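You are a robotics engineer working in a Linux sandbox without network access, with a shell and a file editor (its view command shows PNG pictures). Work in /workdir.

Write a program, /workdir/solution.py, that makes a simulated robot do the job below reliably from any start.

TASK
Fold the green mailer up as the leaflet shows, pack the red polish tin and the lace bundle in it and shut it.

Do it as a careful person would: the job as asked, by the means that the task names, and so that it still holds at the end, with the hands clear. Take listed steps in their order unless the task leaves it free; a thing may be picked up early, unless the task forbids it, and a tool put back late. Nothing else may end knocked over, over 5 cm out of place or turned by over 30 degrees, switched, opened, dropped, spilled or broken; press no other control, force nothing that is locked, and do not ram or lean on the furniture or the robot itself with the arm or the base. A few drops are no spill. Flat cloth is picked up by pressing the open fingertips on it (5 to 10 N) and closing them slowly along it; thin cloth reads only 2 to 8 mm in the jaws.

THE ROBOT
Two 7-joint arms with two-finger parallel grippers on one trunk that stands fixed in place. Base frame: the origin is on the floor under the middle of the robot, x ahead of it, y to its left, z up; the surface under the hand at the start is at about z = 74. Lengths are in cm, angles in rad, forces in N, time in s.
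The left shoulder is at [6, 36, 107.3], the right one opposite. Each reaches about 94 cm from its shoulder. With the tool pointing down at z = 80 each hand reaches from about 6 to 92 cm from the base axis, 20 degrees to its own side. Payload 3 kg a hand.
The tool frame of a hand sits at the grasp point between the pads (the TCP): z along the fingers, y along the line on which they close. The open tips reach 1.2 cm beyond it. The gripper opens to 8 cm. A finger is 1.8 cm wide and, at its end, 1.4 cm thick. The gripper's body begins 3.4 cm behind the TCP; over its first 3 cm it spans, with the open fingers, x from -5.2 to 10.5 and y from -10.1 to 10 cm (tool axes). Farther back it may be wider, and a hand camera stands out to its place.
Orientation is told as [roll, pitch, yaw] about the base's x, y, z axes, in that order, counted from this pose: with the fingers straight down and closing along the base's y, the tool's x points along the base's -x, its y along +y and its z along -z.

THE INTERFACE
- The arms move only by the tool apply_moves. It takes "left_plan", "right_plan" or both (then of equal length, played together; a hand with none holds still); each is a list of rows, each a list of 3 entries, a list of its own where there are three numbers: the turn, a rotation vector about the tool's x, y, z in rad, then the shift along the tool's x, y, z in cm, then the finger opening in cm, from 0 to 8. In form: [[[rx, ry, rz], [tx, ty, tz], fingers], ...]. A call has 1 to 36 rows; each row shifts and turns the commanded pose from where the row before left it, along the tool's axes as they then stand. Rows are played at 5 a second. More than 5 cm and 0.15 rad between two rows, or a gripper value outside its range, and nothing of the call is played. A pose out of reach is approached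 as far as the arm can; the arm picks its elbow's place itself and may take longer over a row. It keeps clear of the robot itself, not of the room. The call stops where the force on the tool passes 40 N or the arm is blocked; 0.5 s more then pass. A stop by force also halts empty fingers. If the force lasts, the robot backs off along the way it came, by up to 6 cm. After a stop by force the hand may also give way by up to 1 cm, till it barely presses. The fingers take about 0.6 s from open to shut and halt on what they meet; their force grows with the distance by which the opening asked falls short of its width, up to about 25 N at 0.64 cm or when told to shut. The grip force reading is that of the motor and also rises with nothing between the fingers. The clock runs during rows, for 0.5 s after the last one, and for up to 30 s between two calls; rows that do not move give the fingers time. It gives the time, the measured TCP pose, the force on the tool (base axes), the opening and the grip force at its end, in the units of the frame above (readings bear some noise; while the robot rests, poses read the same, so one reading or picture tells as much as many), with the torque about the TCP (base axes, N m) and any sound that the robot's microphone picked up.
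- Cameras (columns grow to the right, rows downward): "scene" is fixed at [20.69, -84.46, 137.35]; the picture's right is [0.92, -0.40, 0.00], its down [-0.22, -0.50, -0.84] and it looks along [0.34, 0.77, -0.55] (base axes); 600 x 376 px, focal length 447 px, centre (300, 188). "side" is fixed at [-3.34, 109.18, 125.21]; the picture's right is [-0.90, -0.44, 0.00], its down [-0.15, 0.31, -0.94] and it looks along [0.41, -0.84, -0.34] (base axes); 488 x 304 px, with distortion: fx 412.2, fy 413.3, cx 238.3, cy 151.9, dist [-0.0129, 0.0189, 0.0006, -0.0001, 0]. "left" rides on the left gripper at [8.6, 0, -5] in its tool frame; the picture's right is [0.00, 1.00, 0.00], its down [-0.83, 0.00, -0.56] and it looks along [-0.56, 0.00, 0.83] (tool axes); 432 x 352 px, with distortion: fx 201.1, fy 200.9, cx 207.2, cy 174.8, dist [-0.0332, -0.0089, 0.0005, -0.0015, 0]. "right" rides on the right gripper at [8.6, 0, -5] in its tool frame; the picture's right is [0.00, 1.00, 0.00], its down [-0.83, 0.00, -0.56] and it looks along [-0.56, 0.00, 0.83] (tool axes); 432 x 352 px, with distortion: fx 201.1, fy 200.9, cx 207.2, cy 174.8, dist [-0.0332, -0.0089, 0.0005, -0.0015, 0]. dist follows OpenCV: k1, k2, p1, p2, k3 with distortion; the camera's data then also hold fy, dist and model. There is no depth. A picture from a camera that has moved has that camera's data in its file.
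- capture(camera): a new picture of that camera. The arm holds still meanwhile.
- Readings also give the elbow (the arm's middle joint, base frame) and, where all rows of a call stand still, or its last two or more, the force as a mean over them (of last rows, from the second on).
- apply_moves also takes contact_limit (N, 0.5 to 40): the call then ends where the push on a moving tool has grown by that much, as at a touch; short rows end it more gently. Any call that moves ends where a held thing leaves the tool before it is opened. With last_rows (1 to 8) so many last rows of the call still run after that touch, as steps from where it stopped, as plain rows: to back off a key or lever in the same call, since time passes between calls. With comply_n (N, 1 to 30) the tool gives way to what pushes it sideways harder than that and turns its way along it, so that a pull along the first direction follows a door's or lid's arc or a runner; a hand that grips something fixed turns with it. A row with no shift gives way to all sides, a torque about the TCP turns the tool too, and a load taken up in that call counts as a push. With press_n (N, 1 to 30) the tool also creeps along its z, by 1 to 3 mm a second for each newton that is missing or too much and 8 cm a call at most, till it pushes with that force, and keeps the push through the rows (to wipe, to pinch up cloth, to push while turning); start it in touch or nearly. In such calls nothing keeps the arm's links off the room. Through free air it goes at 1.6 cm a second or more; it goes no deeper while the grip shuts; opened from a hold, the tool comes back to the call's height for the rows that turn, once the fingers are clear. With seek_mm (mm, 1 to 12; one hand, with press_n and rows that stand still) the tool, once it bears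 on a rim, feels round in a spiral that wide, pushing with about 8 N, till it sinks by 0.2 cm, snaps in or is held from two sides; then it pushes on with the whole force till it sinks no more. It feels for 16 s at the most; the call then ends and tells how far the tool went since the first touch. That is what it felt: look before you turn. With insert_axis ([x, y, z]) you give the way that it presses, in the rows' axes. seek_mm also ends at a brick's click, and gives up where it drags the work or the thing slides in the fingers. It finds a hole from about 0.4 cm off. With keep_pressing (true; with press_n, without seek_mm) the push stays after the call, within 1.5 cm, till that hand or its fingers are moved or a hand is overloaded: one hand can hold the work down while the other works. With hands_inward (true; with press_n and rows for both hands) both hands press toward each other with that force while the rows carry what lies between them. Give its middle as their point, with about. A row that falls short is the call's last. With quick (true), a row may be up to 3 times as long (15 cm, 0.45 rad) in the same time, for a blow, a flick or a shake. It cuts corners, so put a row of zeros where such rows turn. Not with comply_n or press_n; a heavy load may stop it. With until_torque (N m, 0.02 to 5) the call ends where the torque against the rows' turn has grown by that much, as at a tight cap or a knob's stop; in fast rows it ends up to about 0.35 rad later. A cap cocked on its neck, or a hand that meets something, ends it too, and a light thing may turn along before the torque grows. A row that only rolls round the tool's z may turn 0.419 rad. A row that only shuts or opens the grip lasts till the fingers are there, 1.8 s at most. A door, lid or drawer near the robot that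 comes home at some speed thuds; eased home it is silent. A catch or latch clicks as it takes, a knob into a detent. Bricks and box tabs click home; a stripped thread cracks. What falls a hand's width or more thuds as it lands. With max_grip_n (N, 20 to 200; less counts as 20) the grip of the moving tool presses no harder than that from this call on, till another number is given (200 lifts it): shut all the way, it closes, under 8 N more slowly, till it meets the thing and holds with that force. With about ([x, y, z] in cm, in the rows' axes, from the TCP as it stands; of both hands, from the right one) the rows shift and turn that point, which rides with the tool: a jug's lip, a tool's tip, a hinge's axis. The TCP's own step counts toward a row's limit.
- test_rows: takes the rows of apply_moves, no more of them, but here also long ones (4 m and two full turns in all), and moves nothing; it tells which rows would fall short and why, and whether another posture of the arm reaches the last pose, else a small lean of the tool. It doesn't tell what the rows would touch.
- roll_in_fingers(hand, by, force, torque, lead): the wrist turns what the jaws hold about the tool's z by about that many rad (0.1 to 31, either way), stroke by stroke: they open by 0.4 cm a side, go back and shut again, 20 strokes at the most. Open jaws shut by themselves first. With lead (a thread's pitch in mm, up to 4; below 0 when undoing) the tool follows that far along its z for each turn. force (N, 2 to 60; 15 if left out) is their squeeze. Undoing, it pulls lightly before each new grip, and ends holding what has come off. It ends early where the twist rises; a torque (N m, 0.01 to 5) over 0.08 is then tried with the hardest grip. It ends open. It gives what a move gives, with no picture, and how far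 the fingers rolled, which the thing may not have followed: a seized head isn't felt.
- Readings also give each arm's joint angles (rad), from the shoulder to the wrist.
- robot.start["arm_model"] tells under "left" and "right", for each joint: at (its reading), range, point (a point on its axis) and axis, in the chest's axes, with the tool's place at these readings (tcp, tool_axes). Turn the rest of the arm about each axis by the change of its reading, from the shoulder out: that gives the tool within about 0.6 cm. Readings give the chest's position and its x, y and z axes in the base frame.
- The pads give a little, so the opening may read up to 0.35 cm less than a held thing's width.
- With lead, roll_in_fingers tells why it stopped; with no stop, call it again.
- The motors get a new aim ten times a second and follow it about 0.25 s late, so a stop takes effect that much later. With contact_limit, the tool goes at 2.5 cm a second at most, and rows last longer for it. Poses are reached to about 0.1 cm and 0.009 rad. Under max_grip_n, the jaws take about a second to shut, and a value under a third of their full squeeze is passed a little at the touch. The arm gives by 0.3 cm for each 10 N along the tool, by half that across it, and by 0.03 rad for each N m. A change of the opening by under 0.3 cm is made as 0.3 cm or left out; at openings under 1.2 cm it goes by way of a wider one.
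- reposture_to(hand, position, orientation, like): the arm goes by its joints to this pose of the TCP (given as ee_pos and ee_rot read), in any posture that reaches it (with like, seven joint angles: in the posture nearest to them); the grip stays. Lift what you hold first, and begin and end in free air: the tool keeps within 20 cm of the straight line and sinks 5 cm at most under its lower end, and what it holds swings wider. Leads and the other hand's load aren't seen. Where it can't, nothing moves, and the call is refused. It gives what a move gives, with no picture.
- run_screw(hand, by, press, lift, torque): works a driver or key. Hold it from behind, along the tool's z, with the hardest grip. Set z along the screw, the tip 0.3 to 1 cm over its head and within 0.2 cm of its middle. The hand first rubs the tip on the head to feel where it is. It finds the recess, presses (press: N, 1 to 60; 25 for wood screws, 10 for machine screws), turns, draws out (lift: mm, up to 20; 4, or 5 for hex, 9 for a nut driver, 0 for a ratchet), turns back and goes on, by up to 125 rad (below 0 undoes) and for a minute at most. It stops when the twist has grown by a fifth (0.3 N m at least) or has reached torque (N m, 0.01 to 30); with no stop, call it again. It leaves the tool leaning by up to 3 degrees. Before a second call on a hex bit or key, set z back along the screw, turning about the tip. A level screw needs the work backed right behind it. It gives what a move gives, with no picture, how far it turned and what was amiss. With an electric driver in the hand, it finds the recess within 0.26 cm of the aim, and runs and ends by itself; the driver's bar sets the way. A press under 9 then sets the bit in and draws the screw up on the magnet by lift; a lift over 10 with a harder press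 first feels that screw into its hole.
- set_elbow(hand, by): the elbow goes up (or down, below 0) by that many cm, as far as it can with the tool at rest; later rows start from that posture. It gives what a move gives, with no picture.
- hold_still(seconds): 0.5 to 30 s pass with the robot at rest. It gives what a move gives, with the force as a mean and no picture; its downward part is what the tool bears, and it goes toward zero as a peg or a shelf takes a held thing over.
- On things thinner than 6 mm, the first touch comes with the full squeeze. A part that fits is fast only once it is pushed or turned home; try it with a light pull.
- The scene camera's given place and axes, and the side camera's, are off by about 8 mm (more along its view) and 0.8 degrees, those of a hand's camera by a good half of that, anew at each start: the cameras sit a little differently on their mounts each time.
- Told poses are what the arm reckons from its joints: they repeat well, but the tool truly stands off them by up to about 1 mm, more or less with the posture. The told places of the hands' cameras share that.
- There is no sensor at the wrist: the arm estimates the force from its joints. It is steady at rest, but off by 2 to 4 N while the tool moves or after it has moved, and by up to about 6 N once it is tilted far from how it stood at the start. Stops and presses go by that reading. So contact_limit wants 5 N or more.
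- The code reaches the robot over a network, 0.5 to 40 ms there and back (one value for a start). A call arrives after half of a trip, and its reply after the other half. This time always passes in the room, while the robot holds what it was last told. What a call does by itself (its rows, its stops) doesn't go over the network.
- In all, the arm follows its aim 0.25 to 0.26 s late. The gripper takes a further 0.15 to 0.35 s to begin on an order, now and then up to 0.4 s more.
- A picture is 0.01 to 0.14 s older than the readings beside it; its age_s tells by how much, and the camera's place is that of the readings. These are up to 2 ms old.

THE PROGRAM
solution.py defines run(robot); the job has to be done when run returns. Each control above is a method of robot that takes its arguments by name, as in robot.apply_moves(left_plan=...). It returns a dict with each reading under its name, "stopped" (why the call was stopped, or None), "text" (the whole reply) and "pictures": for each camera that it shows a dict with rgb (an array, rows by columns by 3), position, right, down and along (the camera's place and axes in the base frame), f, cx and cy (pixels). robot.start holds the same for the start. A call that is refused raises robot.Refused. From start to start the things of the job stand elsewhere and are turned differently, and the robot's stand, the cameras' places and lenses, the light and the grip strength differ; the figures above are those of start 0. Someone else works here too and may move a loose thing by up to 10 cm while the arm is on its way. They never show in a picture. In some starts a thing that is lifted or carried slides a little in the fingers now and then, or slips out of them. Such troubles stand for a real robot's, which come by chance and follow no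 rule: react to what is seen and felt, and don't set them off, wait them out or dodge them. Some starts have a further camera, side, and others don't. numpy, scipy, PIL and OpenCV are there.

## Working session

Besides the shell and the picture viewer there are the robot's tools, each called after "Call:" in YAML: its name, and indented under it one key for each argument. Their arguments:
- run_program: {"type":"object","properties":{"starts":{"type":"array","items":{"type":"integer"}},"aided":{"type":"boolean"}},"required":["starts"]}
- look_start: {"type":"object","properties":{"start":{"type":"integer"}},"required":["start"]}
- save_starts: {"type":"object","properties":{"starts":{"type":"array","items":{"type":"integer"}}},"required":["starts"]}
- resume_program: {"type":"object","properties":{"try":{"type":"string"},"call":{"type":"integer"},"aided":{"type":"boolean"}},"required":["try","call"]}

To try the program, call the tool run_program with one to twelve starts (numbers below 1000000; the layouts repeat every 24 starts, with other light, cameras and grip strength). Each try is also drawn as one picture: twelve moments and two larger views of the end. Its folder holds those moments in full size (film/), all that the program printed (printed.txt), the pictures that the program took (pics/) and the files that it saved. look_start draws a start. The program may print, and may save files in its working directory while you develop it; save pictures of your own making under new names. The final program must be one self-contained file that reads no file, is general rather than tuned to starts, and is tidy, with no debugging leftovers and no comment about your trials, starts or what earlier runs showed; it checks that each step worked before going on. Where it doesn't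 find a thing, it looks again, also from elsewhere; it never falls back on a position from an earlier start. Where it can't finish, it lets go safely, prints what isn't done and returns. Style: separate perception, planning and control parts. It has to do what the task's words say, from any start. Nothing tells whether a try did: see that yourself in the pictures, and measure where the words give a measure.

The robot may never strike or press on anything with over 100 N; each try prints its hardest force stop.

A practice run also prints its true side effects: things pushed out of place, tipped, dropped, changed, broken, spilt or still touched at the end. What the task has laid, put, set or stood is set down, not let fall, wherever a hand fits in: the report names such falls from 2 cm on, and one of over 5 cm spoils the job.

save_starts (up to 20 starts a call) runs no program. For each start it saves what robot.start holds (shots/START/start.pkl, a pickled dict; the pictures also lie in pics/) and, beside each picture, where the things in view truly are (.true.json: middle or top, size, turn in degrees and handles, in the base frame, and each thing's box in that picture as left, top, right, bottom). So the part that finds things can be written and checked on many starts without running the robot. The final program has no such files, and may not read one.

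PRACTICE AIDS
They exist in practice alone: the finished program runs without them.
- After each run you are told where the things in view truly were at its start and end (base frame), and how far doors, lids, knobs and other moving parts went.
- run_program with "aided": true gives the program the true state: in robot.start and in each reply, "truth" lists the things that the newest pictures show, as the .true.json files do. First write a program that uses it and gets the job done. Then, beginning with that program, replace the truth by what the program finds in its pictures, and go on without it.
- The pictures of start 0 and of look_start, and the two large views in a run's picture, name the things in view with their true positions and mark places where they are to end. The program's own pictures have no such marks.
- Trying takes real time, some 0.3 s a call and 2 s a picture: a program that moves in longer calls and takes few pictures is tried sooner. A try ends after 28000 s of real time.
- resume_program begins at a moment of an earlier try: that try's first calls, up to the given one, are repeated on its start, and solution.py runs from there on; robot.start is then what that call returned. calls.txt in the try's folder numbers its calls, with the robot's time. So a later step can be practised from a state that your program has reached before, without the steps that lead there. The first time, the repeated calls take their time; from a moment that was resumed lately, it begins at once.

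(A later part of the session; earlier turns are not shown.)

```bash
cd /workdir && cat src/e_fold.py
```

```text
# ============================================================================ planning: folds

class Section:
    """A plane across a crease, in which the fingers close. Its points are (out, up).

    At roll 0 the fingers point against up; roll tips the tool outward, pitch toward its camera.
    """

    def __init__(self, box, origin, out, up, camera):
        self.box, self.origin, self.out, self.up = box, np.array(origin, float), np.array(out), np.array(up)
        self.axis = np.cross(self.up, self.out)
        x = self.axis * np.sign(self.axis @ camera)
        self.rot = np.c_[x, np.cross(x, self.up), -self.up]
        self.outer = np.sign(self.rot[:, 1] @ self.out)

    @classmethod
    def level(cls, box, heading, offset, along, camera):
        """Across a crease on the table that lies at offset toward heading; along goes to the left."""
        return cls(box, yaw(heading) @ (offset, along, 0.0), toward(heading), (0, 0, 1), toward(camera))

    def far(self, point, roll, opening=8.0, reach=TIP, pitch=0.0):
        """The outer pad, at reach along the finger, on the point."""
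        rot = spin(self.axis, roll) @ self.rot @ spin((0, 1, 0), -pitch)
        return self.box.pose(self.origin + point[0] * self.out + point[1] * self.up, rot, opening,
                             (0.0, self.outer * opening / 2.0, reach))

    def near(self, point, roll, opening, pitch=0.0):
        """The end of the inner pad on the point."""
        return self.far(polar(point, opening, -roll), roll, opening, TIP, pitch)

    def span(self, near, far, pitch=0.0):
        """The end of each pad on its point."""
        gap = (far[0] - near[0], near[1] - far[1])
        return self.far(far, bearing(gap), np.hypot(*gap), TIP, pitch)

    def pinch(self, point, deg, opening=0.0, pitch=0.0):
        """The TCP on a point of a panel that stands at this angle."""
        return self.far(point, 90.0 - deg, 0.0, 0.0, pitch).opened(opening)

    def felt(self, pose, opening):
        """The point at which the outer pad of a hand pose ends."""
        offset = self.box.local(pose.p + pose.rot @ (0.0, self.outer * opening / 2.0, TIP)) - self.origin
        return offset @ self.out, offset @ self.up


def arc(radius, deg):
    """A point of a panel that is folded up about a crease on the table."""
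    return polar((0.0, AXIS), radius, deg)


def skin(radius, deg, crease=(0.0, 0.0), gap=0.0):
    """A point on the outer face of a panel that is folded inward from upright."""
    return polar(polar(crease, radius, 90.0 + deg), AXIS + gap, deg)


def resting_on(box, point, camera, opening, leaning):
    """The open finger tips on a flat panel, the tool leaning toward a heading."""
    rot = lean(leaning, 15.0) @ down(camera)
    return box.pose((*point, CARD + 0.88 * sin(15.0)), rot, opening)


class HandleFold:
    """Lifts an inner wall off the table by the friction of a pad on its edge; it then serves as a handle."""

    EDGE, ROLL = SIDE_EDGE - INNER_Y, 2.6

    def __init__(self, box, side, camera=180, holder_camera=-90):
        self.cut = cut = Section.level(box, 90 * side, INNER_Y, 0.0, camera)
        self.holder = resting_on(box, (0.0, -side * (3.0 if holder_camera < 0 else 6.0)),
                                 holder_camera * side, 5.6, -90 * side)
        self.start = self.at(0.9, 1.0)
        self.rise = [self.at(-0.18 - up * up / 22.0, up, 3.0 * up) for up in (0.5, 1.0, 1.5, 2.0, 2.5, 3.0)]
        self.rise.append(cut.far((4.6, 3.8), 20))
        self.hook = [cut.far(point, 25) for point in ((7.5, 6.0), (7.5, 0.75), (5.45, 0.75), *(
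            arc(5.45, deg) for deg in (16, 26, 36)))]
        self.close = [cut.far((3.8, 4.5), 28), cut.far(arc(5.7, 55), 35)
                      ] + [cut.far(arc(4.6, 55), 35, opening, 0.0) for opening in (8, 6.5, 5, 3.5, 2)]
        self.grip = cut.pinch(polar((0.0, 0.75), 4.3, 55), 55)

    def at(self, beyond, up, roll=0.0):
        """The outer pad this far beyond the edge."""
        return self.cut.far((self.EDGE + beyond, up), self.ROLL + roll)


class BackFold:
    """Folds the back wall by the lid, which the left hand takes from behind."""

    LEVER, PRESS = FLAP_EDGE - BASE_X, 5.7      # from the back crease to the flap's end and to where it is pressed

    def __init__(self, box):
        self.box, self.cut = box, Section.level(box, 0, BASE_X, -1.5, 90)
        hook = [self.cut.far(arc(self.LEVER - 0.1, deg), 25, 8.0, -0.3) for deg in range(5, 66, 6)]
        self.start = self.cut.far((self.LEVER + 2.0, 2.1), 25, 8.0, -0.3)
        self.stroke = hook + [self.cut.far(arc(self.LEVER - 1.5, deg), 90 - deg) for deg in (71, 77, 83, 89)]
        self.unhook = self.stroke[:4:-1] + [self.cut.far(arc(self.LEVER + 2.0, 28), 25, 8.0, -0.3)]
        self.holder = resting_on(box, (0.0, -18.6), -90, 7.0, -90)

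    def tilt(self, grip):
        return self.box.tilted(grip, 0, -FRONT_EDGE, 5.5)

    def push(self, radius, deg):
        """The shut fingers on the outside of the back wall and the lid."""
        point = polar(arc(radius, deg), AXIS, deg - 90.0)
        return self.cut.far(point, np.clip(160.0 - deg, 0.0, 28.0), -2.0 * FINGER).opened(0.0)

    def swing(self, begin):
        return [self.push(self.LEVER - 1.3 - min(deg, 90) / 180.0, deg) for deg in (*np.arange(begin, 130, 6), 132)]

    def slide(self):
        return [self.push(radius, 132) for radius in (self.LEVER - 1.8, 17.0, 12.0, 8.0, self.PRESS)]

    def path(self, begin):
        return [self.push(self.LEVER + 2.0, begin)] + self.swing(begin) + self.slide() + [self.push(self.PRESS, 175)]

    def angle_felt(self, pose):
        out, up = self.cut.felt(pose, -2.0 * FINGER)
        return bearing((out, up - AXIS)) % 360.0 + 1.7


class FrontFold:
    """Takes the front wall while the blank is tilted about the back crease, and folds it up."""

    TILT = 36

    def __init__(self, box):
        self.box, self.cut = box, Section.level(box, 180, BASE_X, -5.5, 90)
        self.catch = self.at(14, self.TILT)
        self.approach = [self.catch.opened(5.0).backed(6.0), self.catch.opened(5.0)]
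        self.lower = [self.at(14 + 1.25 * (self.TILT - tilt), tilt) for tilt in range(self.TILT - 6, -1, -6)]
        self.fold = [self.at(deg) for deg in (68, 76, 84, 92, 100, 108, 115)]

    def at(self, deg, tilt=0.0):
        return self.tilt(self.cut.pinch(arc(4.35, deg), deg), tilt)

    def tilt(self, pose, deg):
        return self.box.tilted(pose, 180, -BASE_X, deg)

    def path(self):
        return self.approach + self.lower + self.fold

    def retreat(self, grip):
        """The way by which the right hand leaves the tilted handle."""
        free = grip.opened(5.0)
        return [free] * 3 + [free.backed(3.5), free.backed(3.5).shifted(self.box.rot @ (-1.5, -7.0, 5.0))]


def front_grip(box, hand, deg=90.0):
    """A pinch on the front wall near the hand's own end of it, steep enough for the hand to clear the table."""
    side, deg = SIDE_OF[hand], max(deg, 60.0)
    return Section.level(box, 180, BASE_X, -7.0 * side, 90 * side).pinch(arc(4.35, deg), deg, pitch=12.0)


def side_grip(box, hand):
    """A pinch on the finished side wall, leaning away from the lid."""
    return box.pose((-3.6, EAR_Y * SIDE_OF[hand], 5.2), lean(180, 25) @ down(180), 0.0, (0.0, 0.0, 0.0))


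def lid_nudge(box, side):
    """The open fingers astride the top of the upright lid, by the X of the far pad. The back wall follows the lid."""
    cut = Section.level(box, 0, 0.0, 4.0 * side, 90 * side)
    return lambda x: cut.far((x, 21.0), 0.0)


def back_ear_hook(box, side, ear=-25.0):
    """The first fold of a back ear from this angle, with the hand leaning clear of the lid and its wing."""
    path, behind = [], max(8.7, 7.5 - 5.2 * sin(ear))
    for x, y, z, opening, tilt in ((behind, 18.0, 7.2, 8, 9), (behind, 13.2, 3.8, 8, 9), (6.0, 13.1, 3.8, 8, 4),
                                   (3.6, 12.6, 3.8, 6, 0), (2.3, 11.0, 3.8, 4, 0), (2.0, 9.5, 3.8, 3, 0)):
        rot = lean(180, tilt) @ lean(90 * side, 56) @ down(-90 * side)
        path.append(box.pose((x, side * y, z), rot, opening, pad(rot, opening, 0)))
    return path, [path[-1].backed(8.0).raised(2.0)]


def ear_sweep(box, side, back):
    """One finger sweeps an ear far into the box, so that it springs back to square. The way in and out."""
    rot, end = lean(180, 33 if back else 0) @ down(180), 1 if back else -1

    def finger(x, y):
        opening = np.clip(20.0 - 2.0 * y, 0.0, 8.0)
        return box.pose((end * x, side * y, 3.8 if back else 3.3), rot, opening,
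                        pad(rot, opening + FINGER, -90 * side))

    way = [(2.4, 15.5)] if back else [(8.8, 13.3), (5.5, 13.6), (3.4, 12.8), (2.5, 11.0)]
    path = [finger(*point) for point in way + [(2.45, 10.0), (2.5, 7.6), (3.5, 6.3)]]
    return [path[0].backed(6.0)] + path, [path[-2], path[-3], finger(2.4, 12.0), finger(2.4, 12.0).backed(6.0)]


class SideFold:
    """Raises an outer wall, rolls the inner wall over the ears and presses its tabs home."""

    WALL, RIDGE_WIDTH, GRIP = TOP_Y - BASE_Y, INNER_Y - TOP_Y, 5.1

    def __init__(self, box, side):
        self.cut = cut = Section.level(box, 90 * side, BASE_Y, side, 180)
        self.hook = [cut.far((15.0, 1.6), 38), cut.far((11.0, 1.6), 38)]
        tip = polar((6.9, 0.7), self.GRIP - TIP, 53)
        self.close = [cut.far((10.2, 2.5), 37, 6.5)] + [cut.far(tip, 35, opening) for opening in (4.5, 3.0, 1.5)]
        self.grip = self.pinch(0.0, 55, 3)
        self.crease = [self.pinch(0.0, 64, 2), self.pinch(0.2, 73, 1)
                       ] + [self.pinch(1.0, deg, 0, 17) for deg in (82, 90, 98, 106)]
        held = polar(arc(self.WALL + self.RIDGE_WIDTH, 87), self.GRIP - 0.2 - TIP, 112)
        self.bend = [cut.far(held, -22, opening) for opening in (1.5, 3.0, 5.0)]
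        self.bend += [cut.far((-1.0, 9.5), 5, 5.0), cut.far((-1.3, 8.6), 24, 5.0)]
        self.bend += [cut.far((-1.7, 8.1), 38, opening) for opening in (5, 4, 3, 2, 1, 0, 0, 0)]
        self.bend += [cut.near((-1.1, 7.95), 22, 0.0)]
        self.straddle = [cut.near((-0.4, 7.85), 8, opening) for opening in (0, 2, 4, 6, 7.5, 7.5, 7.5)]
        self.straddle += [cut.span((near, 7.8), far) for near, far in (
            (-0.5, (5.8, 3.7)), (-0.8, (4.4, 3.8)), (-1.3, (3.0, 4.5)), (-1.8, (1.6, 5.15)), (-2.1, (0.7, 5.25)))]
        self.roll = [cut.span(self.face(deg, radius, ridge), (out, up)) for deg, radius, ridge, out, up in (
            (90, 2.8, 22, 0.4, 5.3), (110, 3.3, 24, 0.3, 5.0), (130, 3.8, 26, 0.25, 4.5),
            (145, 4.2, 30, 0.2, 3.5), (158, 4.3, 40, 0.2, 2.95), (168, 4.1, 50, 0.2, 2.85))]
        self.clamp = cut.near((-0.8, 2.6), 0, 0.92)

    def pinch(self, deeper, deg, wall, ridge=20):
        """A pinch on the inner wall as it points at deg."""
        crease = polar(arc(self.WALL, wall), self.RIDGE_WIDTH, wall + ridge)
        return self.cut.pinch(polar(crease, self.GRIP - deeper, deg), deg)

    def face(self, deg, radius, ridge):
        """A point on the outside of the inner wall, rolled by deg over the upright outer wall."""
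        return skin(radius, deg, polar(arc(self.WALL, 90), self.RIDGE_WIDTH, 90 + ridge))

    def lift(self, begin):
        """The pinch swings the outer wall up from an angle."""
        return [self.pinch(0.2, deg, wall, ridge) for wall, deg, ridge in (
            (0, 92, 15), (0, 80, 12), (15, 82, 8), (30, 86, 6), (45, 91, 5), (60, 97, 4), (75, 104, 4), (87, 112, 4)
        ) if wall >= min(begin, 87)]

    def scoop(self, begin):
        """The open fingers lift the outer wall from an angle, its inner wall being folded over already."""
        path = [self.cut.far(arc(5.4, deg), 38) for deg in np.linspace(np.clip(begin - 12, 14, 60), 85, 8)]
        return [path[0].backed(5.0)] + path

    def path(self):
        return self.hook + self.close + self.crease + self.lift(0) + self.bend + self.straddle + self.roll


def flap_grip(box, lid, deg):
    """The left hand's pinch on the end of the tuck flap, from the side."""
    cut = Section(box, (BASE_X, 7.4, RIM), (1, 0, 0), (0, 0, 1), (0, -1, 0))
    return cut.pinch(polar(polar((0, 0), LID, 90 + lid), 4.4, 90 + lid + deg), 90 + lid + deg, pitch=-76.0)


def wing_fold(box, side):
    """Pushes a wing in from behind, straddles wing and lid, and squeezes the wing flat on the lid."""
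    cut, pitch = Section(box, (BASE_X, WING_Y * side, 12.6), (1, 0, 0), (0, side, 0), (0, 0, 1)), 15.0
    push = [cut.near((3.0, 4.0), 40, 0.0, pitch)] + [
        cut.near(skin(radius, deg, (-give, 0.0)), roll, 0.0, pitch) for deg, radius, give, roll in (
            (0, 4.0, 0.0, 40), (20, 3.8, 0.3, 40), (40, 3.4, 0.5, 35), (60, 2.8, 0.4, 22), (78, 2.3, 0.2, 8))]
    touch = skin(2.3, 80)
    straddle = [cut.near(touch, 6, min(opening, 5.0), pitch) for opening in np.arange(0.5, 6.1, 0.5)
                ] + [cut.span(touch, (2.0, -1.0), pitch), cut.span(skin(2.5, 88), (0.9, -1.4), pitch)]
    squeeze = [cut.span(skin(radius, deg), (0.2, up), pitch) for deg, radius, up in (
        (100, 2.7, -1.6), (115, 2.9, -2.0), (130, 3.1, -2.5), (145, 3.2, -2.9), (160, 3.2, -3.1))
    ] + [cut.far((AXIS, -3.2), 0, opening, TIP, pitch) for opening in (0.9, 0.5)]
    return push, straddle, squeeze


def lid_tuck(box, begin=0.0):
    """One finger steers the flap behind the front wall while the other brings the lid down from an angle."""
    cut = Section(box, (BASE_X, 0.0, RIM), (1, 0, 0), (0, 0, 1), (0, 1, 0))

    def pads(lid, flap, on_flap, on_lid, gap):
        lid = max(lid, min(begin, 54.0))
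        return cut.span(skin(on_flap, lid + flap, polar((0, 0), LID, 90 + lid)), skin(LID - on_lid, lid, gap=gap))

    steer = [pads(*row) for row in (
        (0, 45, 4.0, -0.3, 1.0), (0, 56, 4.0, 0.0, 1.0), (8, 70, 4.1, 1.4, 0.7), (16, 82, 4.2, 3.2, 0.4),
        (26, 91, 4.2, 5.2, 0.2), (38, 101, 4.2, 6.5, 0.0), (47, 111, 4.2, 6.5, 0.0), (55, 120, 4.2, 6.5, 0.0),
        (62, 119, 4.1, 6.5, 0.0), (68, 109, 3.6, 6.5, 0.0))]
    lower = [cut.far(skin(4.5, 68), -10, opening) for opening in (7.0, 7.5, 8.0, 8.0)
             ] + [cut.far(skin(4.5, lid), roll) for lid, roll in ((72, -8), (77, -5), (82, -2), (87, 0), (90, 0))]
    return [steer[0].backed(4.0)] + steer, lower
```

```bash
cd /workdir && cat src/g_hands.py; cat src/a_base.py
```

```text
# ============================================================================= control: hands

class Hands:
    """Moves the two hands through poses in the base frame."""

    STIFFNESS = 28.0    # N for each cm that a hand is sent into what it touches

    def __init__(self, robot):
        self.robot, self.state = robot, robot.start
        self.arm = {hand: Kinematics(robot.start, hand) for hand in OTHER}
        self.aim = {hand: self.measured(hand) for hand in OTHER}
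        self.rest_force = {hand: np.zeros(3) for hand in OTHER}
        self.bearing = {hand: 0.0 for hand in OTHER}
        self.clicked = False

    def measured(self, hand):
        rot = Rotation.from_euler("xyz", self.state[hand + "_ee_rot"]).as_matrix() @ TOOL_DOWN
        return Pose(self.state[hand + "_ee_pos"], rot, np.clip(self.opening(hand), 0.0, 8.0))

    def opening(self, hand):
        return self.state[hand + "_opening"]

    def joints(self, hand):
        return np.array(self.state[hand + "_joint angles"])

    def force(self, hand):
        return np.array(self.state[hand + "_ft_force"]) - self.rest_force[hand]

    def tare(self, hand):
        self.rest_force[hand] = np.array(self.state[hand + "_ft_force"])

    def row(self, hand, pose):
        here, self.aim[hand] = self.aim[hand], pose
        return [rotvec(here.rot.T @ pose.rot).tolist(), (here.rot.T @ (pose.p - here.p)).tolist(), pose.opening]

    def play(self, hand, path, step=3.0, turn=7.0, despite_loss=True, **options):
        """Plays a pose or a list of poses. Tells why it stopped early, if it did."""
        poses, other, jolts = dense(self.aim[hand], path if isinstance(path, list) else [path], step, turn), OTHER[hand], 0
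        while poses:
            size = int(np.ceil(len(poses) / np.ceil(len(poses) / 36)))
            rows = [self.row(hand, pose) for pose in poses[:size]]
            self.state = self.robot.apply_moves(**{hand + "_plan": rows}, **options)
            self.clicked |= "click" in self.state["text"]
            why = self.state["stopped"] or next((key for key in self.state if "out of reach" in key), None)
            if why:
                size = min(size, int(re.search(r"row (\d+)|$", why).group(1) or size))
                self.aim[hand] = self.measured(hand).opened(poses[size - 1].opening)
                if f"({other} hand)" in why:            # the work has slipped under the hand that holds it down
                    self.aim[other], jolts = self.measured(other).opened(self.aim[other].opening), jolts + 1
                    if jolts > 2 or not self.bearing[other]:
                        return why
                    self.press(other, 0.7 * self.bearing[other])
                elif not (despite_loss and "held thing left" in why):      # a panel may well spring off the pads
                    return why
                poses = poses[:size] + dense(self.aim[hand], poses[size - 1:], step, turn)
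            poses = poses[size:]
        return None

    def move(self, hand, path, step=3.0, turn=7.0, **options):
        """Like play, but a stop is a failure."""
        why = self.play(hand, path, step, turn, **options)
        require(not why, f"the {hand} hand was stopped: {why}")

    def set_fingers(self, hand, opening, **options):
        self.move(hand, [self.aim[hand].opened(opening)] * 4, **options)

    def pinch(self, hand, pose, what):
        """Shuts the fingers at this pose and checks that they hold card."""
        self.move(hand, [pose.opened(1.5)] * 3 + [pose] * 4, 1.0)
        self.check_hold(hand, what)

    def check_hold(self, hand, what):
        require(0.15 < self.opening(hand) < 1.25, f"the {hand} hand does not hold the {what}")

    def press(self, hand, newtons, travel=1.2):
        """Sends the hand down (or up) until it bears on the work with this force."""
        floor, self.bearing[hand] = self.aim[hand].p[2] - travel, newtons
        for _ in range(8):
            missing, room = newtons - self.force(hand)[2], self.aim[hand].p[2] - floor
            if abs(missing) < 2.5 or room < 0.05:
                break
            self.move(hand, self.aim[hand].raised(-min(room, np.clip(missing / self.STIFFNESS, -0.6, 0.6))), 0.15)

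    def bear_down(self, hand, pose, newtons, until_click=False):
        """Presses straight down from a pose, steering against the arm's sideways give."""
        outward = toward(bearing(pose.p - self.arm[hand].shoulder))
        for _ in range(14):
            force, here, aim = self.force(hand)[2], self.measured(hand), self.aim[hand]
            if force > newtons - 2.0 or (until_click and self.clicked):
                break
            sink = min(0.18, (newtons - force) / self.STIFFNESS + 0.03)
            shift = (pose.p - here.p) * (1, 1, 0) - (0, 0, sink) - 0.35 * sink * (force > 3.0) * outward
            if self.play(hand, Pose(aim.p + shift, pose.rot @ here.rot.T @ aim.rot, aim.opening), 0.15):
                break

    def rise(self, hand):
        """Up until the whole hand is overhead, as far as the arm reaches."""
        self.bearing[hand] = 0.0
        for _ in range(3):
            if self.aim[hand].hull()[:, 2].min() > OVERHEAD - 0.3:
                break
            why = self.play(hand, self.arm[hand].way_up(self.aim[hand]), 4.5)
            if not why or self.aim[hand].hull()[:, 2].min() > TABLE + 20.0:
                break
            self.play(hand, self.arm[hand].eased(self.aim[hand]))

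    def park(self, hand):
        """Takes a hand up and out to its own side."""
        self.rise(hand)
        self.play(hand, self.arm[hand].parked(self.aim[hand]), 4.5)

    def fly(self, hand, path, further=None, afresh=False):
        """Goes overhead to over the start of a path, in a posture that suits it and, if possible, a further path.

        The arm keeps its posture if that will do, unless it is to take the best one afresh.
        """
        arm = self.arm[hand]
        if further and arm.posture_for(path + further)[0] > 0.0:
            path = path + further
        descent = arm.way_up(path[0])[::-1]
        self.rise(hand)
        way = [pose.over(OVERHEAD) for pose in dense(self.aim[hand], descent[:1], 8.0, 20.0)]
        direct, _ = arm.follow(self.joints(hand), way + dense(descent[0], descent + path, 8.0, 20.0))
        if direct < 0.45 or afresh:
            score, posture = arm.posture_for(path)
            require(max(score, direct) >= 0.0, f"the {hand} hand cannot reach its work")
            if score > (0.0 if afresh else direct + 0.1) or direct < 0.0:
                self.park(hand)
                self.reposture(hand, arm.parked(path[0]), posture)
                way = []
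        self.move(hand, way + descent, 4.5, 8.0)

    def reposture(self, hand, pose, posture):
        angles = Rotation.from_matrix(pose.rot @ TOOL_DOWN.T).as_euler("xyz")
        try:
            self.state = self.robot.reposture_to(hand=hand, position=pose.p.tolist(),
                                                 orientation=angles.tolist(), like=posture.tolist())
        except self.robot.Refused as refusal:
            raise Failure(f"the {hand} arm cannot change its posture: {refusal}") from None
        self.aim[hand] = self.measured(hand).opened(self.aim[hand].opening)


"""Fold a flat mailer blank into a box, pack a tin and a lace bundle in it and shut it.

Units are cm, N and degrees. The mailer's frame has its origin on the table under the middle of
the box's base, X toward the lid, Y to the left of X and Z up. A side is +1 (left) or -1 (right).

The parts: geometry, the mailer's shape, perception, planning (arms, folds, places) and control.
"""
import itertools
import math
import re

import cv2
import numpy as np
from scipy.optimize import least_squares
from scipy.spatial.transform import Rotation

LEFT, RIGHT = "left", "right"
OTHER = {LEFT: RIGHT, RIGHT: LEFT}
SIDE_OF = {LEFT: 1, RIGHT: -1}
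HAND_ON = {1: LEFT, -1: RIGHT}
TIN, LACE = "tin", "lace bundle"
WIDTH, RADIUS = {TIN: 5.4, LACE: 2.4}, {TIN: 2.7, LACE: 5.1}
OFFSET = {TIN: 0.0, LACE: 3.0}      # how far from its middle a thing is gripped for packing

TABLE = 74.0
OVERHEAD = TABLE + 27.8             # nothing on the table reaches this height
CARRIED = 3.0                       # how high the loose things are carried over the table
PARK = {LEFT: (46.0, 42.0, 110.0), RIGHT: (45.0, -38.0, 112.0)}
TOOL_DOWN = np.diag([-1.0, 1.0, -1.0])
TIP = 1.2                           # the finger tips lie this far beyond the TCP
WRIST = 16.0                        # and the wrist this far behind it
FINGER = 1.4                        # thickness of a finger at its tip
CAMERA = np.array([8.6, 0.0, -5.0])  # place of a hand's camera in tool axes
CAMERA_AXES = np.array([(0.0, -0.827, -0.562), (1.0, 0.0, 0.0), (0.0, -0.562, 0.827)])
HAND_HULL = np.array([(x, y, z) for xs, ys, zs in (
    ((-0.9, 0.9), (-5.4, 5.4), (TIP,)), ((-2.2, 2.2), (-10.2, 0.0, 10.2), (-3.4,)),
    ((-3.2, 3.2), (-10.2, 10.2), (-10.5,)), ((-5.2, 10.5), (-1.6, 1.6), (-3.8, -7.8)),
    ((0.0,), (-9.5, 9.5), (-14.0,)), ((-5.5, 5.5), (-5.5, 5.5), (-19.0, -28.0)))
    for x in xs for y in ys for z in zs])
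# fingers, their rail, camera and wrist with a margin: least and greatest x, greatest y and z in tool axes
HAND_PARTS = ((-1.6, 1.6, 6.3, TIP), (-3.7, 3.7, 10.7, -2.9), (-5.8, 11.0, 2.6, -3.1), (-6.0, 6.0, 6.0, -10.0))


class Failure(Exception):
    """A step could not be done."""


def require(condition, complaint):
    if not condition:
        raise Failure(complaint)


# =================================================================================== geometry

def sin(deg):
    return np.sin(np.radians(deg))


def cos(deg):
    return np.cos(np.radians(deg))


def wrap(deg):
    return (deg + 180.0) % 360.0 - 180.0


def bearing(vector):
    return float(np.degrees(np.arctan2(vector[1], vector[0])))


def toward(heading):
    return np.array([cos(heading), sin(heading), 0.0])


def polar(centre, radius, deg):
    return centre[0] + radius * cos(deg), centre[1] + radius * sin(deg)


def spin(axis, deg):
    """Rotation matrix about a unit axis."""
    x, y, z = axis
    k = np.array([[0.0, -z, y], [z, 0.0, -x], [-y, x, 0.0]])
    return np.eye(3) + sin(deg) * k + (1.0 - cos(deg)) * k @ k


def yaw(deg):
    return spin((0, 0, 1), deg)


def rotvec(matrix):
    return cv2.Rodrigues(matrix)[0][:, 0]


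def turned(vector):
    """The rotation matrix of a rotation vector."""
    return cv2.Rodrigues(vector)[0]


def down(camera_heading):
    """Tool pointing down, with its camera toward this heading."""
    return yaw(camera_heading - 180.0) @ TOOL_DOWN


def lean(heading, deg):
    """Rotation that tips the top of the tool toward this heading."""
    return spin(toward(heading + 90.0), deg)


def pad(rot, opening, heading):
    """Tool coordinates of the end of the pad on the finger that lies toward this heading."""
    return np.array([0.0, np.sign(rot[:, 1] @ toward(heading)) * opening / 2.0, TIP])


class Pose:
    """Where a hand is to be: TCP position, tool axes and finger opening."""

    def __init__(self, position, rot, opening):
        self.p, self.rot, self.opening = np.array(position, float), rot, float(opening)

    def shifted(self, shift):
        return Pose(self.p + shift, self.rot, self.opening)

    def raised(self, height):
        return self.shifted((0.0, 0.0, height))

    def backed(self, distance):
        return self.shifted(-distance * self.rot[:, 2])

    def opened(self, opening):
        return Pose(self.p, self.rot, opening)

    def hull(self):
        return HAND_HULL @ self.rot.T + self.p

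    def touches(self, points):
        """Whether the hand meets any of these points on its way here along its fingers."""
        x, y, z = ((points - self.p) @ self.rot).T
        return any(np.any((x0 < x) & (x < x1) & (abs(y) < y1) & (z < z1)) for x0, x1, y1, z1 in HAND_PARTS)

    def over(self, height):
        """Raised until no part of the hand is lower than this height."""
        return self.raised(max(0.0, height - self.hull()[:, 2].min()))

    def blend(self, other, share):
        turn = turned(rotvec(self.rot.T @ other.rot) * share)
        return Pose(self.p + (other.p - self.p) * share, self.rot @ turn, other.opening)

    def steps_to(self, other, step, turn):
        angle = np.degrees(np.linalg.norm(rotvec(self.rot.T @ other.rot)))
        return int(max(1, np.ceil(max(np.linalg.norm(other.p - self.p) / step, angle / turn) - 1e-6)))


def dense(start, path, step, turn):
    """The poses from start along a path, no farther apart than step and turn."""
    poses = []
    for goal in path:
        count = start.steps_to(goal, step, turn)
        poses += [start.blend(goal, (i + 1) / count) for i in range(count)]
        start = goal
    return poses


class Frame:
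    """A frame that stands on the table."""

    def __init__(self, x, y, heading):
        self.origin, self.heading, self.rot = np.array([x, y, TABLE]), float(heading), yaw(heading)

    def world(self, points):
        return np.asarray(points, float) @ self.rot.T + self.origin

    def local(self, points):
        return (np.asarray(points, float) - self.origin) @ self.rot

    def shifted(self, x, y, turn=0.0):
        return Frame(*self.world((x, y, 0.0))[:2], self.heading + turn)

    def blend(self, other, share):
        return Frame(*(self.origin + (other.origin - self.origin) * share)[:2],
                     self.heading + wrap(other.heading - self.heading) * share)

    def distance(self, other, radius=10.0):
        """About how far a point at this radius moves between the two frames."""
        turn = np.radians(wrap(other.heading - self.heading))
        return float(np.hypot(np.linalg.norm(other.origin - self.origin), radius * turn))

    def pose(self, point, rot, opening, tool_point=(0.0, 0.0, TIP)):
        """The hand pose that puts a point of the tool on a point of this frame."""
        rot = self.rot @ rot
        return Pose(self.world(point) - rot @ np.asarray(tool_point, float), rot, opening)

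    def carried(self, pose, goal):
        """A hand pose that moves along when this frame moves to the goal frame."""
        return Pose(goal.world(self.local(pose.p)), goal.rot @ self.rot.T @ pose.rot, pose.opening)

    def tilted(self, pose, heading, offset, deg):
        """A hand pose turned about a line on the table, so that what lies toward heading rises."""
        turn, pivot = lean(self.heading + heading, -deg), self.world(offset * toward(heading))
        return Pose(pivot + turn @ (pose.p - pivot), turn @ pose.rot, pose.opening)
```

```bash
cd /workdir && cat dev/tr.py dev/mk.sh dev/st.sh dev/sum.sh dev/ed.py tmp/locks.py; cat src/b_model.py
```

```text
# ---- dev only
import builtins, traceback, pickle, base64, time
np.set_printoptions(precision=2, suppress=True, linewidth=170)
_log=open('log.txt','w')
def print(*a): builtins.print(*a,file=_log,flush=True)
def _ab(k): return ''.join(w[0] for w in k.split()) if ' ' in k else k
_PIV={'front wall':(-5.65,0),'back wall':(5.65,0),'left outer wall':(0,9.83),'right outer wall':(0,-9.83)}
USE_TRUTH=False; STATE=None; STOP=None; TRIES=None; QUIET=False
class Proxy:
    def __init__(s,robot,n=0): s.r=robot; s.n=n; s.start=robot.start; s.Refused=robot.Refused; s.T={}; s.fresh={}; s.rec=[]; s.take(robot.start); s.peak=0
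    def take(s,rep):
        s.fresh={t['name'].replace('green mailer ',''):t for t in rep.get('truth') or []}; s.T.update(s.fresh); s.t=rep.get('time_s') or getattr(s,'__dict__').get('t',0)
    def __getattr__(s,name):
        f=getattr(s.r,name)
        def g(**k):
            s.n+=1; rep=f(**k); s.take(rep)
            if name=='capture': return rep
            detail(rep,k)
            if rep.get('stopped'): print('   !',s.n,rep['stopped'][:110])
            for key in rep:
                if 'out of reach' in key: print('   !',s.n,key[:60])
            if 'heard' in rep['text']: print('   ~',s.n,re.search('heard[^\n]*',rep['text']).group(0)[:60])
            s.peak=max(s.peak,*[np.linalg.norm(rep[h+'_ft_force']) for h in OTHER])
            return rep
        return g
    def box(s,T):
        m=T.get('green mailer')
        if not m: return None
        M=Frame(*m['centre'][:2],wrap(m['yaw']+90)); A=[(0,0)]+[p for k,p in _PIV.items() if k in T]; B=[m['centre'][:2]]+[T[k]['pivot'][:2] for k in _PIV if k in T]
        if len(A)>2 and m['tilt']<2:
            A=np.array(A);B=np.array(B); x=A-A.mean(0); c=B-B.mean(0)
            th=np.degrees(np.arctan2((x[:,0]*c[:,1]-x[:,1]*c[:,0]).sum(),(x*c).sum())); th=M.heading+np.clip(wrap(th-M.heading),-.5,.5)
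            M=Frame(*(B.mean(0)-yaw(th)[:2,:2]@A.mean(0)),th)
        return M
def _angles(T): return {k:t['now'] for k,t in T.items() if 'now' in t and k in PANELS}
def _fs(f): return '(%.1f,%.1f,%.0f)'%(*f.origin[:2],f.heading) if f else '?'
P=None; JOB=None; _last={}; _det=open('detail.txt','w'); _dl={}
def detail(rep,k):
    import sys
    f=sys._getframe(2); names=[]
    while f:
        if f.f_code.co_name not in('play','move','act','achieve','run','<lambda>','g'): names.append('%s:%d'%(f.f_code.co_name,f.f_lineno) if not names else f.f_code.co_name)
        if len(names)>1: break
        f=f.f_back
    a=_angles(P.fresh); ch=' '.join('%s=%.0f'%(_ab(n),v) for n,v in a.items() if abs(v-_dl.get(n,0))>1.2); _dl.update({n:v for n,v in a.items() if abs(v-_dl.get(n,0))>1.2})
    B=JOB.box or Frame(0,0,0); m=P.fresh.get('green mailer'); M=P.box(P.fresh); out=[]
    for h in OTHER:
        if rep[h+'_ee_pos'][2]<100:
            p=np.array(rep[h+'_ee_pos']); out.append('%s%s(%.1f,%.1f,%.1f)F%s/%.2f'%(h[0].upper(),'*'*(h+'_plan' in k),*B.local(p),(B.rot.T@(rep[h+'_ft_force']-JOB.hands.rest_force[h])).round().astype(int),rep[h+'_opening']))
    builtins.print(P.n,'/'.join(names),*out,ch,'box%.1f,%.1f,%.0f'%(*B.local(M.origin)[:2],wrap(M.heading-B.heading)) if M else '',('tilt%d'%m['tilt']) if m and m['tilt']>1 else '',rep.get('stopped') or '',file=_det,flush=True)
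def note(tag='',all=False):
    """true angles that changed since the last note"""
    a=_angles(P.fresh); H=JOB.hands; m=P.fresh.get('green mailer')
    ch=' '.join('%s=%.0f'%(_ab(k),v) for k,v in a.items() if abs(v-(0 if all else _last.get(k,0)))>2.5); _last.update({k:v for k,v in a.items() if abs(v-_last.get(k,0))>2.5})
    print(' ',P.n,tag,'|',ch,'|',_fs(P.box(P.fresh)),('tilt%d'%m['tilt']) if m and m['tilt']>1 else '',*['%s%s/%.2f'%(h[0].upper(),(JOB.box.rot.T@H.force(h)).round().astype(int),H.opening(h)) for h in OTHER if H.aim[h].p[2]<100 and JOB.box])
_Eyes=Eyes
class Eyes(_Eyes):
    def shoot(s,hand,o):
        p=super().shoot(hand,o); p.tag=(P.n,hand,JOB.hands.opening(hand)); p.truth=P.fresh; return p
    def snap(s): return dict(box=s.box and (*s.box.origin[:2],s.box.heading),angles=dict(s.angles),moved=set(s.moved),cams={h:(c.mount,c.wood) for h,c in s.cameras.items()},site=s.site and (s.site.low,s.site.high,(*s.site.leaflet.origin[:2],s.site.leaflet.heading)))
    def record(s,kind,pictures,**k):
        T={}
        for p in pictures: T.update(p.truth)
        P.rec.append(dict(kind=kind,pics=[p.tag for p in pictures],T=T,**s.snap(),**k)); pickle.dump(P.rec,open('rec.pkl','wb')); return T
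    def calibrate(s,pictures):
        T=s.record('cal',pictures); ok=super().calibrate(pictures); M=P.box(T)
        if M: print('  cal',ok,len(pictures),M.local(s.box.origin)[:2],'%.1f'%wrap(s.box.heading-M.heading))
        return ok
    def track(s,pictures,doubtful=()):
        T=s.record('track',pictures,doubtful=doubtful); M=P.box(T); a=_angles(T); fail=None
        try: super().track(pictures,doubtful)
        except Failure as e: fail=e
        if M:
            P.fresh=T; e=M.local(s.box.origin)
            note('see %.2f,%.2f,%.1f w%.2f '%(e[0],e[1],wrap(s.box.heading-M.heading),s.wrong)+' '.join('%s%+.0f'%(_ab(k),s.angles[k]-v) for k,v in a.items() if abs(s.angles[k]-v)>(5 if 'top' not in k and 'inner' not in k else 14)))
        else: print(' ',P.n,'see w%.2f'%s.wrong,_fs(s.box),' '.join('%s=%.0f'%(_ab(k),v) for k,v in s.angles.items() if abs(v-_last.get(k,0))>4)); _last.update({k:v for k,v in s.angles.items() if abs(v-_last.get(k,0))>4})
        if USE_TRUTH and M: s.box=M; s.angles.update(a)
        elif fail: raise fail
    def contents(s,p):
        r=super().contents(p); print('  contents',r,'%.0f'%s.area); return r
    def find(s,name,pictures,floor=0.0,remember=True):
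        T=s.record('find',pictures,name=name,floor=floor); f=super().find(name,pictures,floor,remember); t=T.get('red polish tin' if name==TIN else name)
        if t:
            F=Frame(*t['centre'][:2],t['yaw'])
            if not f or not remember or f.distance(F,0)>.3: print(' ',P.n,name[:4],_fs(F),'z%.1f'%(t['centre'][2]-74),'err',f and '%s %.0f'%((f.origin-F.origin)[:2],wrap(2*(f.heading-F.heading))/2*(name==LACE)))
        else: print(' ',P.n,name[:4],f and _fs(f))
        return f
_Hands=Hands
class Hands(_Hands):
    def play(s,hand,path,*a,**k):
        a0=s.aim[hand]; why=super().play(hand,path,*a,**k)
        if why and 'reach' in why:
            goal=path[-1] if isinstance(path,list) else path; here=s.aim[hand]; o=s.aim[OTHER[hand]]
            print('     at',here.p,'z',here.rot[:,2],'x',here.rot[:,0],'goal',goal.p,'q',s.joints(hand),'other',o.p,str(s.state[why])[:200])
            try:
                r=P.r.test_rows(**{hand+'_plan':[[rotvec(here.rot.T@goal.rot).tolist(),(here.rot.T@(goal.p-here.p)).tolist(),goal.opening]]}); P.n+=1; print('     T',r['text'][:330].replace('\n',' '))
            except Exception as e: print('     T',repr(e)[:200])
        return why
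_Job=Job
class Halt(BaseException): pass
def _plain(j):
    H=j.hands
    return dict(n=P.n,eyes=j.eyes.snap(),things={k:(*f.origin[:2],f.heading) for k,f in j.eyes.things.items()},places={k:(*f.origin[:2],f.heading) for k,f in j.places.items()},
      attrs={k:v for k,v in vars(j).items() if k not in('hands','eyes','planner','places','trail')},aim={h:(a.p,a.rot,a.opening) for h,a in H.aim.items()},rest=dict(H.rest_force),model=P.start['arm_model'])
class Job(_Job):
    def achieve(s,goal,action,done,*more):
        if STATE and not getattr(P,'going',0):
            if goal!=STATE['goal']: return True
            P.going=1
        if goal==STOP: raise Halt
        def act():
            pickle.dump(dict(_plain(s),goal=goal),open('state_%d.pkl'%P.n,'wb')); print('==',P.n,goal,'t%.0f'%P.t,'peak%.0f'%P.peak); P.peak=0; action()
        ok=super().achieve(goal,act,done,*more)
        if goal=='find the things' and ok: print('  site',s.eyes.site.low,s.eyes.site.high,_fs(s.eyes.site.leaflet),*[_fs(p) for p in s.places.values()])
        return ok
def restore(j,S):
    E=j.eyes; e=S['eyes']; E.box=Frame(*e['box']); E.angles=e['angles']; E.moved=e['moved']; E.site=Site(*e['site'][:2],Frame(*e['site'][2]))
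    for h,(m,w) in e['cams'].items(): E.cameras[h].mount,E.cameras[h].wood=m,w
    E.things={k:Frame(*v) for k,v in S['things'].items()}; j.places={k:Frame(*v) for k,v in S['places'].items()}; vars(j).update(S['attrs'])
    j.hands.aim={h:Pose(*v) for h,v in S['aim'].items()}; j.hands.rest_force=S['rest']; j.planner=Planner(j.hands.arm,E.site)
def run(robot):
    global P,JOB
    P=Proxy(robot,STATE['n'] if STATE else 0)
    if STATE: P.start=dict(P.start,arm_model=STATE['model'])
    JOB=Job(P)
    if TRIES: JOB.TRIES=TRIES
    if STATE: restore(JOB,STATE)
    try: (globals().get('experiment') or (lambda j: j.run()))(JOB)
    except Halt: print('halt',P.n)
    except Exception: print(traceback.format_exc()[-900:])
    print('end',P.n,'t%.0f'%P.t,'peak%.0f'%P.peak)
#!/bin/bash
# solution.py = src parts + dev files named as args + test read from stdin
cd /workdir; F=""; for f in "$@"; do F="$F dev/$f.py"; done; cat src/*.py $F - > solution.py; python3 -m py_compile solution.py
#!/bin/bash
# prints a STATE line for resuming: st.sh RUNDIRPREFIX CALL
python3 -c "
import base64,glob
f=sorted(glob.glob('/workdir/runs/$1*/state_$2.pkl'))[-1]
print('STATE=pickle.loads(base64.b64decode(%r))'%base64.b64encode(open(f,'rb').read()))"
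#!/bin/bash
# sum.sh RUN : short summary of each try of a run
for d in /workdir/runs/$1*; do echo "$(basename $d): $(grep '^==' $d/log.txt | awk '{printf "%s ",$2}')| $(tail -1 $d/log.txt)"; grep -E '^Trying|^Not done|^The mailer|   !|Error|Traceback' $d/log.txt | grep -v "held thing left" | sed 's/(the readings.*//; s/stopped in row//; s/the force on the tool passed its limit//' | cut -c1-130 | sed 's/^/    /'; done
def sub(path,*pairs):
    path='/workdir/src/'+path+'.py' if '/' not in path else path
    s=open(path).read()
    for a,b in zip(pairs[::2],pairs[1::2]):
        assert s.count(a)>=1,(path,a)
        s=s.replace(a,b)
    open(path,'w').write(s)
def between(path,a,b,new):
    path='/workdir/src/'+path+'.py' if '/' not in path else path
    s=open(path).read(); i=s.index(a); j=s.index(b,i+1) if b else len(s)
    open(path,'w').write(s[:i]+new+s[j:])
import glob,re,sys
for d in sorted(sum((glob.glob('/workdir/runs/%s*'%r) for r in sys.argv[1:]),[])):
    clicks=[int(m) for m in re.findall(r'~ (\d+) heard: click',open(d+'/log.txt').read())]
    out='';last=0;ang={}
    for l in open(d+'/detail.txt'):
        ang.update(re.findall(r'(\w+)=(-?\d+)',l))
        if 'lock_side' not in l: continue
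        n=int(l.split()[0]); m=re.search(r'([LR])\*\(([^)]*)\)F\[([^\]]*)\]/([\d.]+)',l)
        if not m: continue
        h,o,fz=m[1],float(m[4]),int(m[3].split()[2]); z=float(m[2].split(',')[2])
        if n-last>3: out+='\n   '+h+':'
        if 'bear_down' not in l:
            if z>6: out+=' => %s/%s'%(ang.get(h.lower()+'wt'),ang.get(h.lower()+'iw'))
            elif o<1.5: out+=' %.2f'%o
            else: out+=' |'
        elif n in clicks: out+=' CLICK(%.2f,%dN)'%(o,fz)
        last=n
    print(d[-11:],out.replace('\n',''))
# ========================================================================= the mailer's shape

CARD = 0.3                                          # thickness; the creases lie in its middle
AXIS = CARD / 2.0
FRONT_EDGE, BASE_X, LID_X, FLAP_X, FLAP_EDGE = 11.9, 5.65, 11.95, 22.92, 28.5
WING_Y, EAR_Y, BASE_Y, TOP_Y, INNER_Y, SIDE_EDGE = 8.72, 9.49, 9.83, 16.12, 16.8, 22.8
RIM = LID_X - BASE_X + AXIS                         # height of the lid's crease on the folded box
LID = FLAP_X - LID_X
FRONT, BACK, TOP, FLAP = "front wall", "back wall", "lid", "tuck flap"
FRONT_EAR, BACK_EAR, OUTER, RIDGE, INNER, WING = (
    {1: "left " + name, -1: "right " + name}
    for name in ("front ear", "back ear", "outer wall", "wall top", "inner wall", "lid wing"))


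def rectangle(x0, x1, y0, y1):
    return [(x0, y0), (x1, y0), (x1, y1), (x0, y1)]


def blank_panels():
    """name: (parent, a point on the crease, heading away from it, convex outline), parents first."""
    flap = [(FLAP_X, 8.25), (26.6, 8.25), (27.8, 7.8), (FLAP_EDGE + 0.05, 6.6)]
    ear = [(0.3, 0.0), (0.3, 4.8), (0.7, 5.2), (4.5, 5.2), (5.85, 2.7), (6.05, 0.0)]
    wing = [(12.1, WING_Y), (12.65, 10.3), (13.7, 11.6), (15.2, 12.9), (17.0, 14.05), (20.35, 14.05), (22.2, WING_Y)]
    inner = [(-5.35, INNER_Y), (5.35, INNER_Y), (5.02, SIDE_EDGE + 0.15), (-5.02, SIDE_EDGE + 0.15)]
    panels = {
        "base": (None, (0.0, 0.0), 0, rectangle(-BASE_X, BASE_X, -BASE_Y, BASE_Y)),
        FRONT: ("base", (-BASE_X, 0.0), 180, rectangle(-FRONT_EDGE, -BASE_X, -EAR_Y, EAR_Y)),
        BACK: ("base", (BASE_X, 0.0), 0, rectangle(BASE_X, LID_X, -EAR_Y, EAR_Y)),
        TOP: (BACK, (LID_X, 0.0), 0, rectangle(LID_X, FLAP_X, -WING_Y, WING_Y)),
        FLAP: (TOP, (FLAP_X, 0.0), 0, flap + [(x, -y) for x, y in flap[::-1]])}
    for side in (1, -1):
        for name, parent, crease, outline in (
                (FRONT_EAR, FRONT, EAR_Y, [(-BASE_X - x, EAR_Y + y) for x, y in ear]),
                (BACK_EAR, BACK, EAR_Y, [(BASE_X + x, EAR_Y + y) for x, y in ear]),
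                (OUTER, "base", BASE_Y, rectangle(-5.7, 5.7, BASE_Y, TOP_Y)),
                (RIDGE, OUTER[side], TOP_Y, rectangle(-5.35, 5.35, TOP_Y, INNER_Y)),
                (INNER, RIDGE[side], INNER_Y, inner),
                (WING, TOP, WING_Y, wing)):
            panels[name[side]] = (parent, (0.0, side * crease), 90 * side, [(x, side * y) for x, y in outline])
    return panels


PANELS = blank_panels()


def panel_faces(angles):
    """name: the corners of the panel's inner and outer face in the mailer's frame, folded by these angles."""
    moves, faces = {None: (np.eye(3), np.zeros(3))}, {}
    for name, (parent, crease, heading, outline) in PANELS.items():
        rot, shift = moves[parent]
        turn, pivot = lean(heading, -angles.get(name, 0.0)), np.array([*crease, AXIS])
        moves[name] = rot @ turn, shift + rot @ (pivot - turn @ pivot)
        corners = np.array([[(x, y, z) for x, y in outline] for z in (CARD, 0.0)])
        faces[name] = corners @ moves[name][0].T + moves[name][1]
    return faces
```

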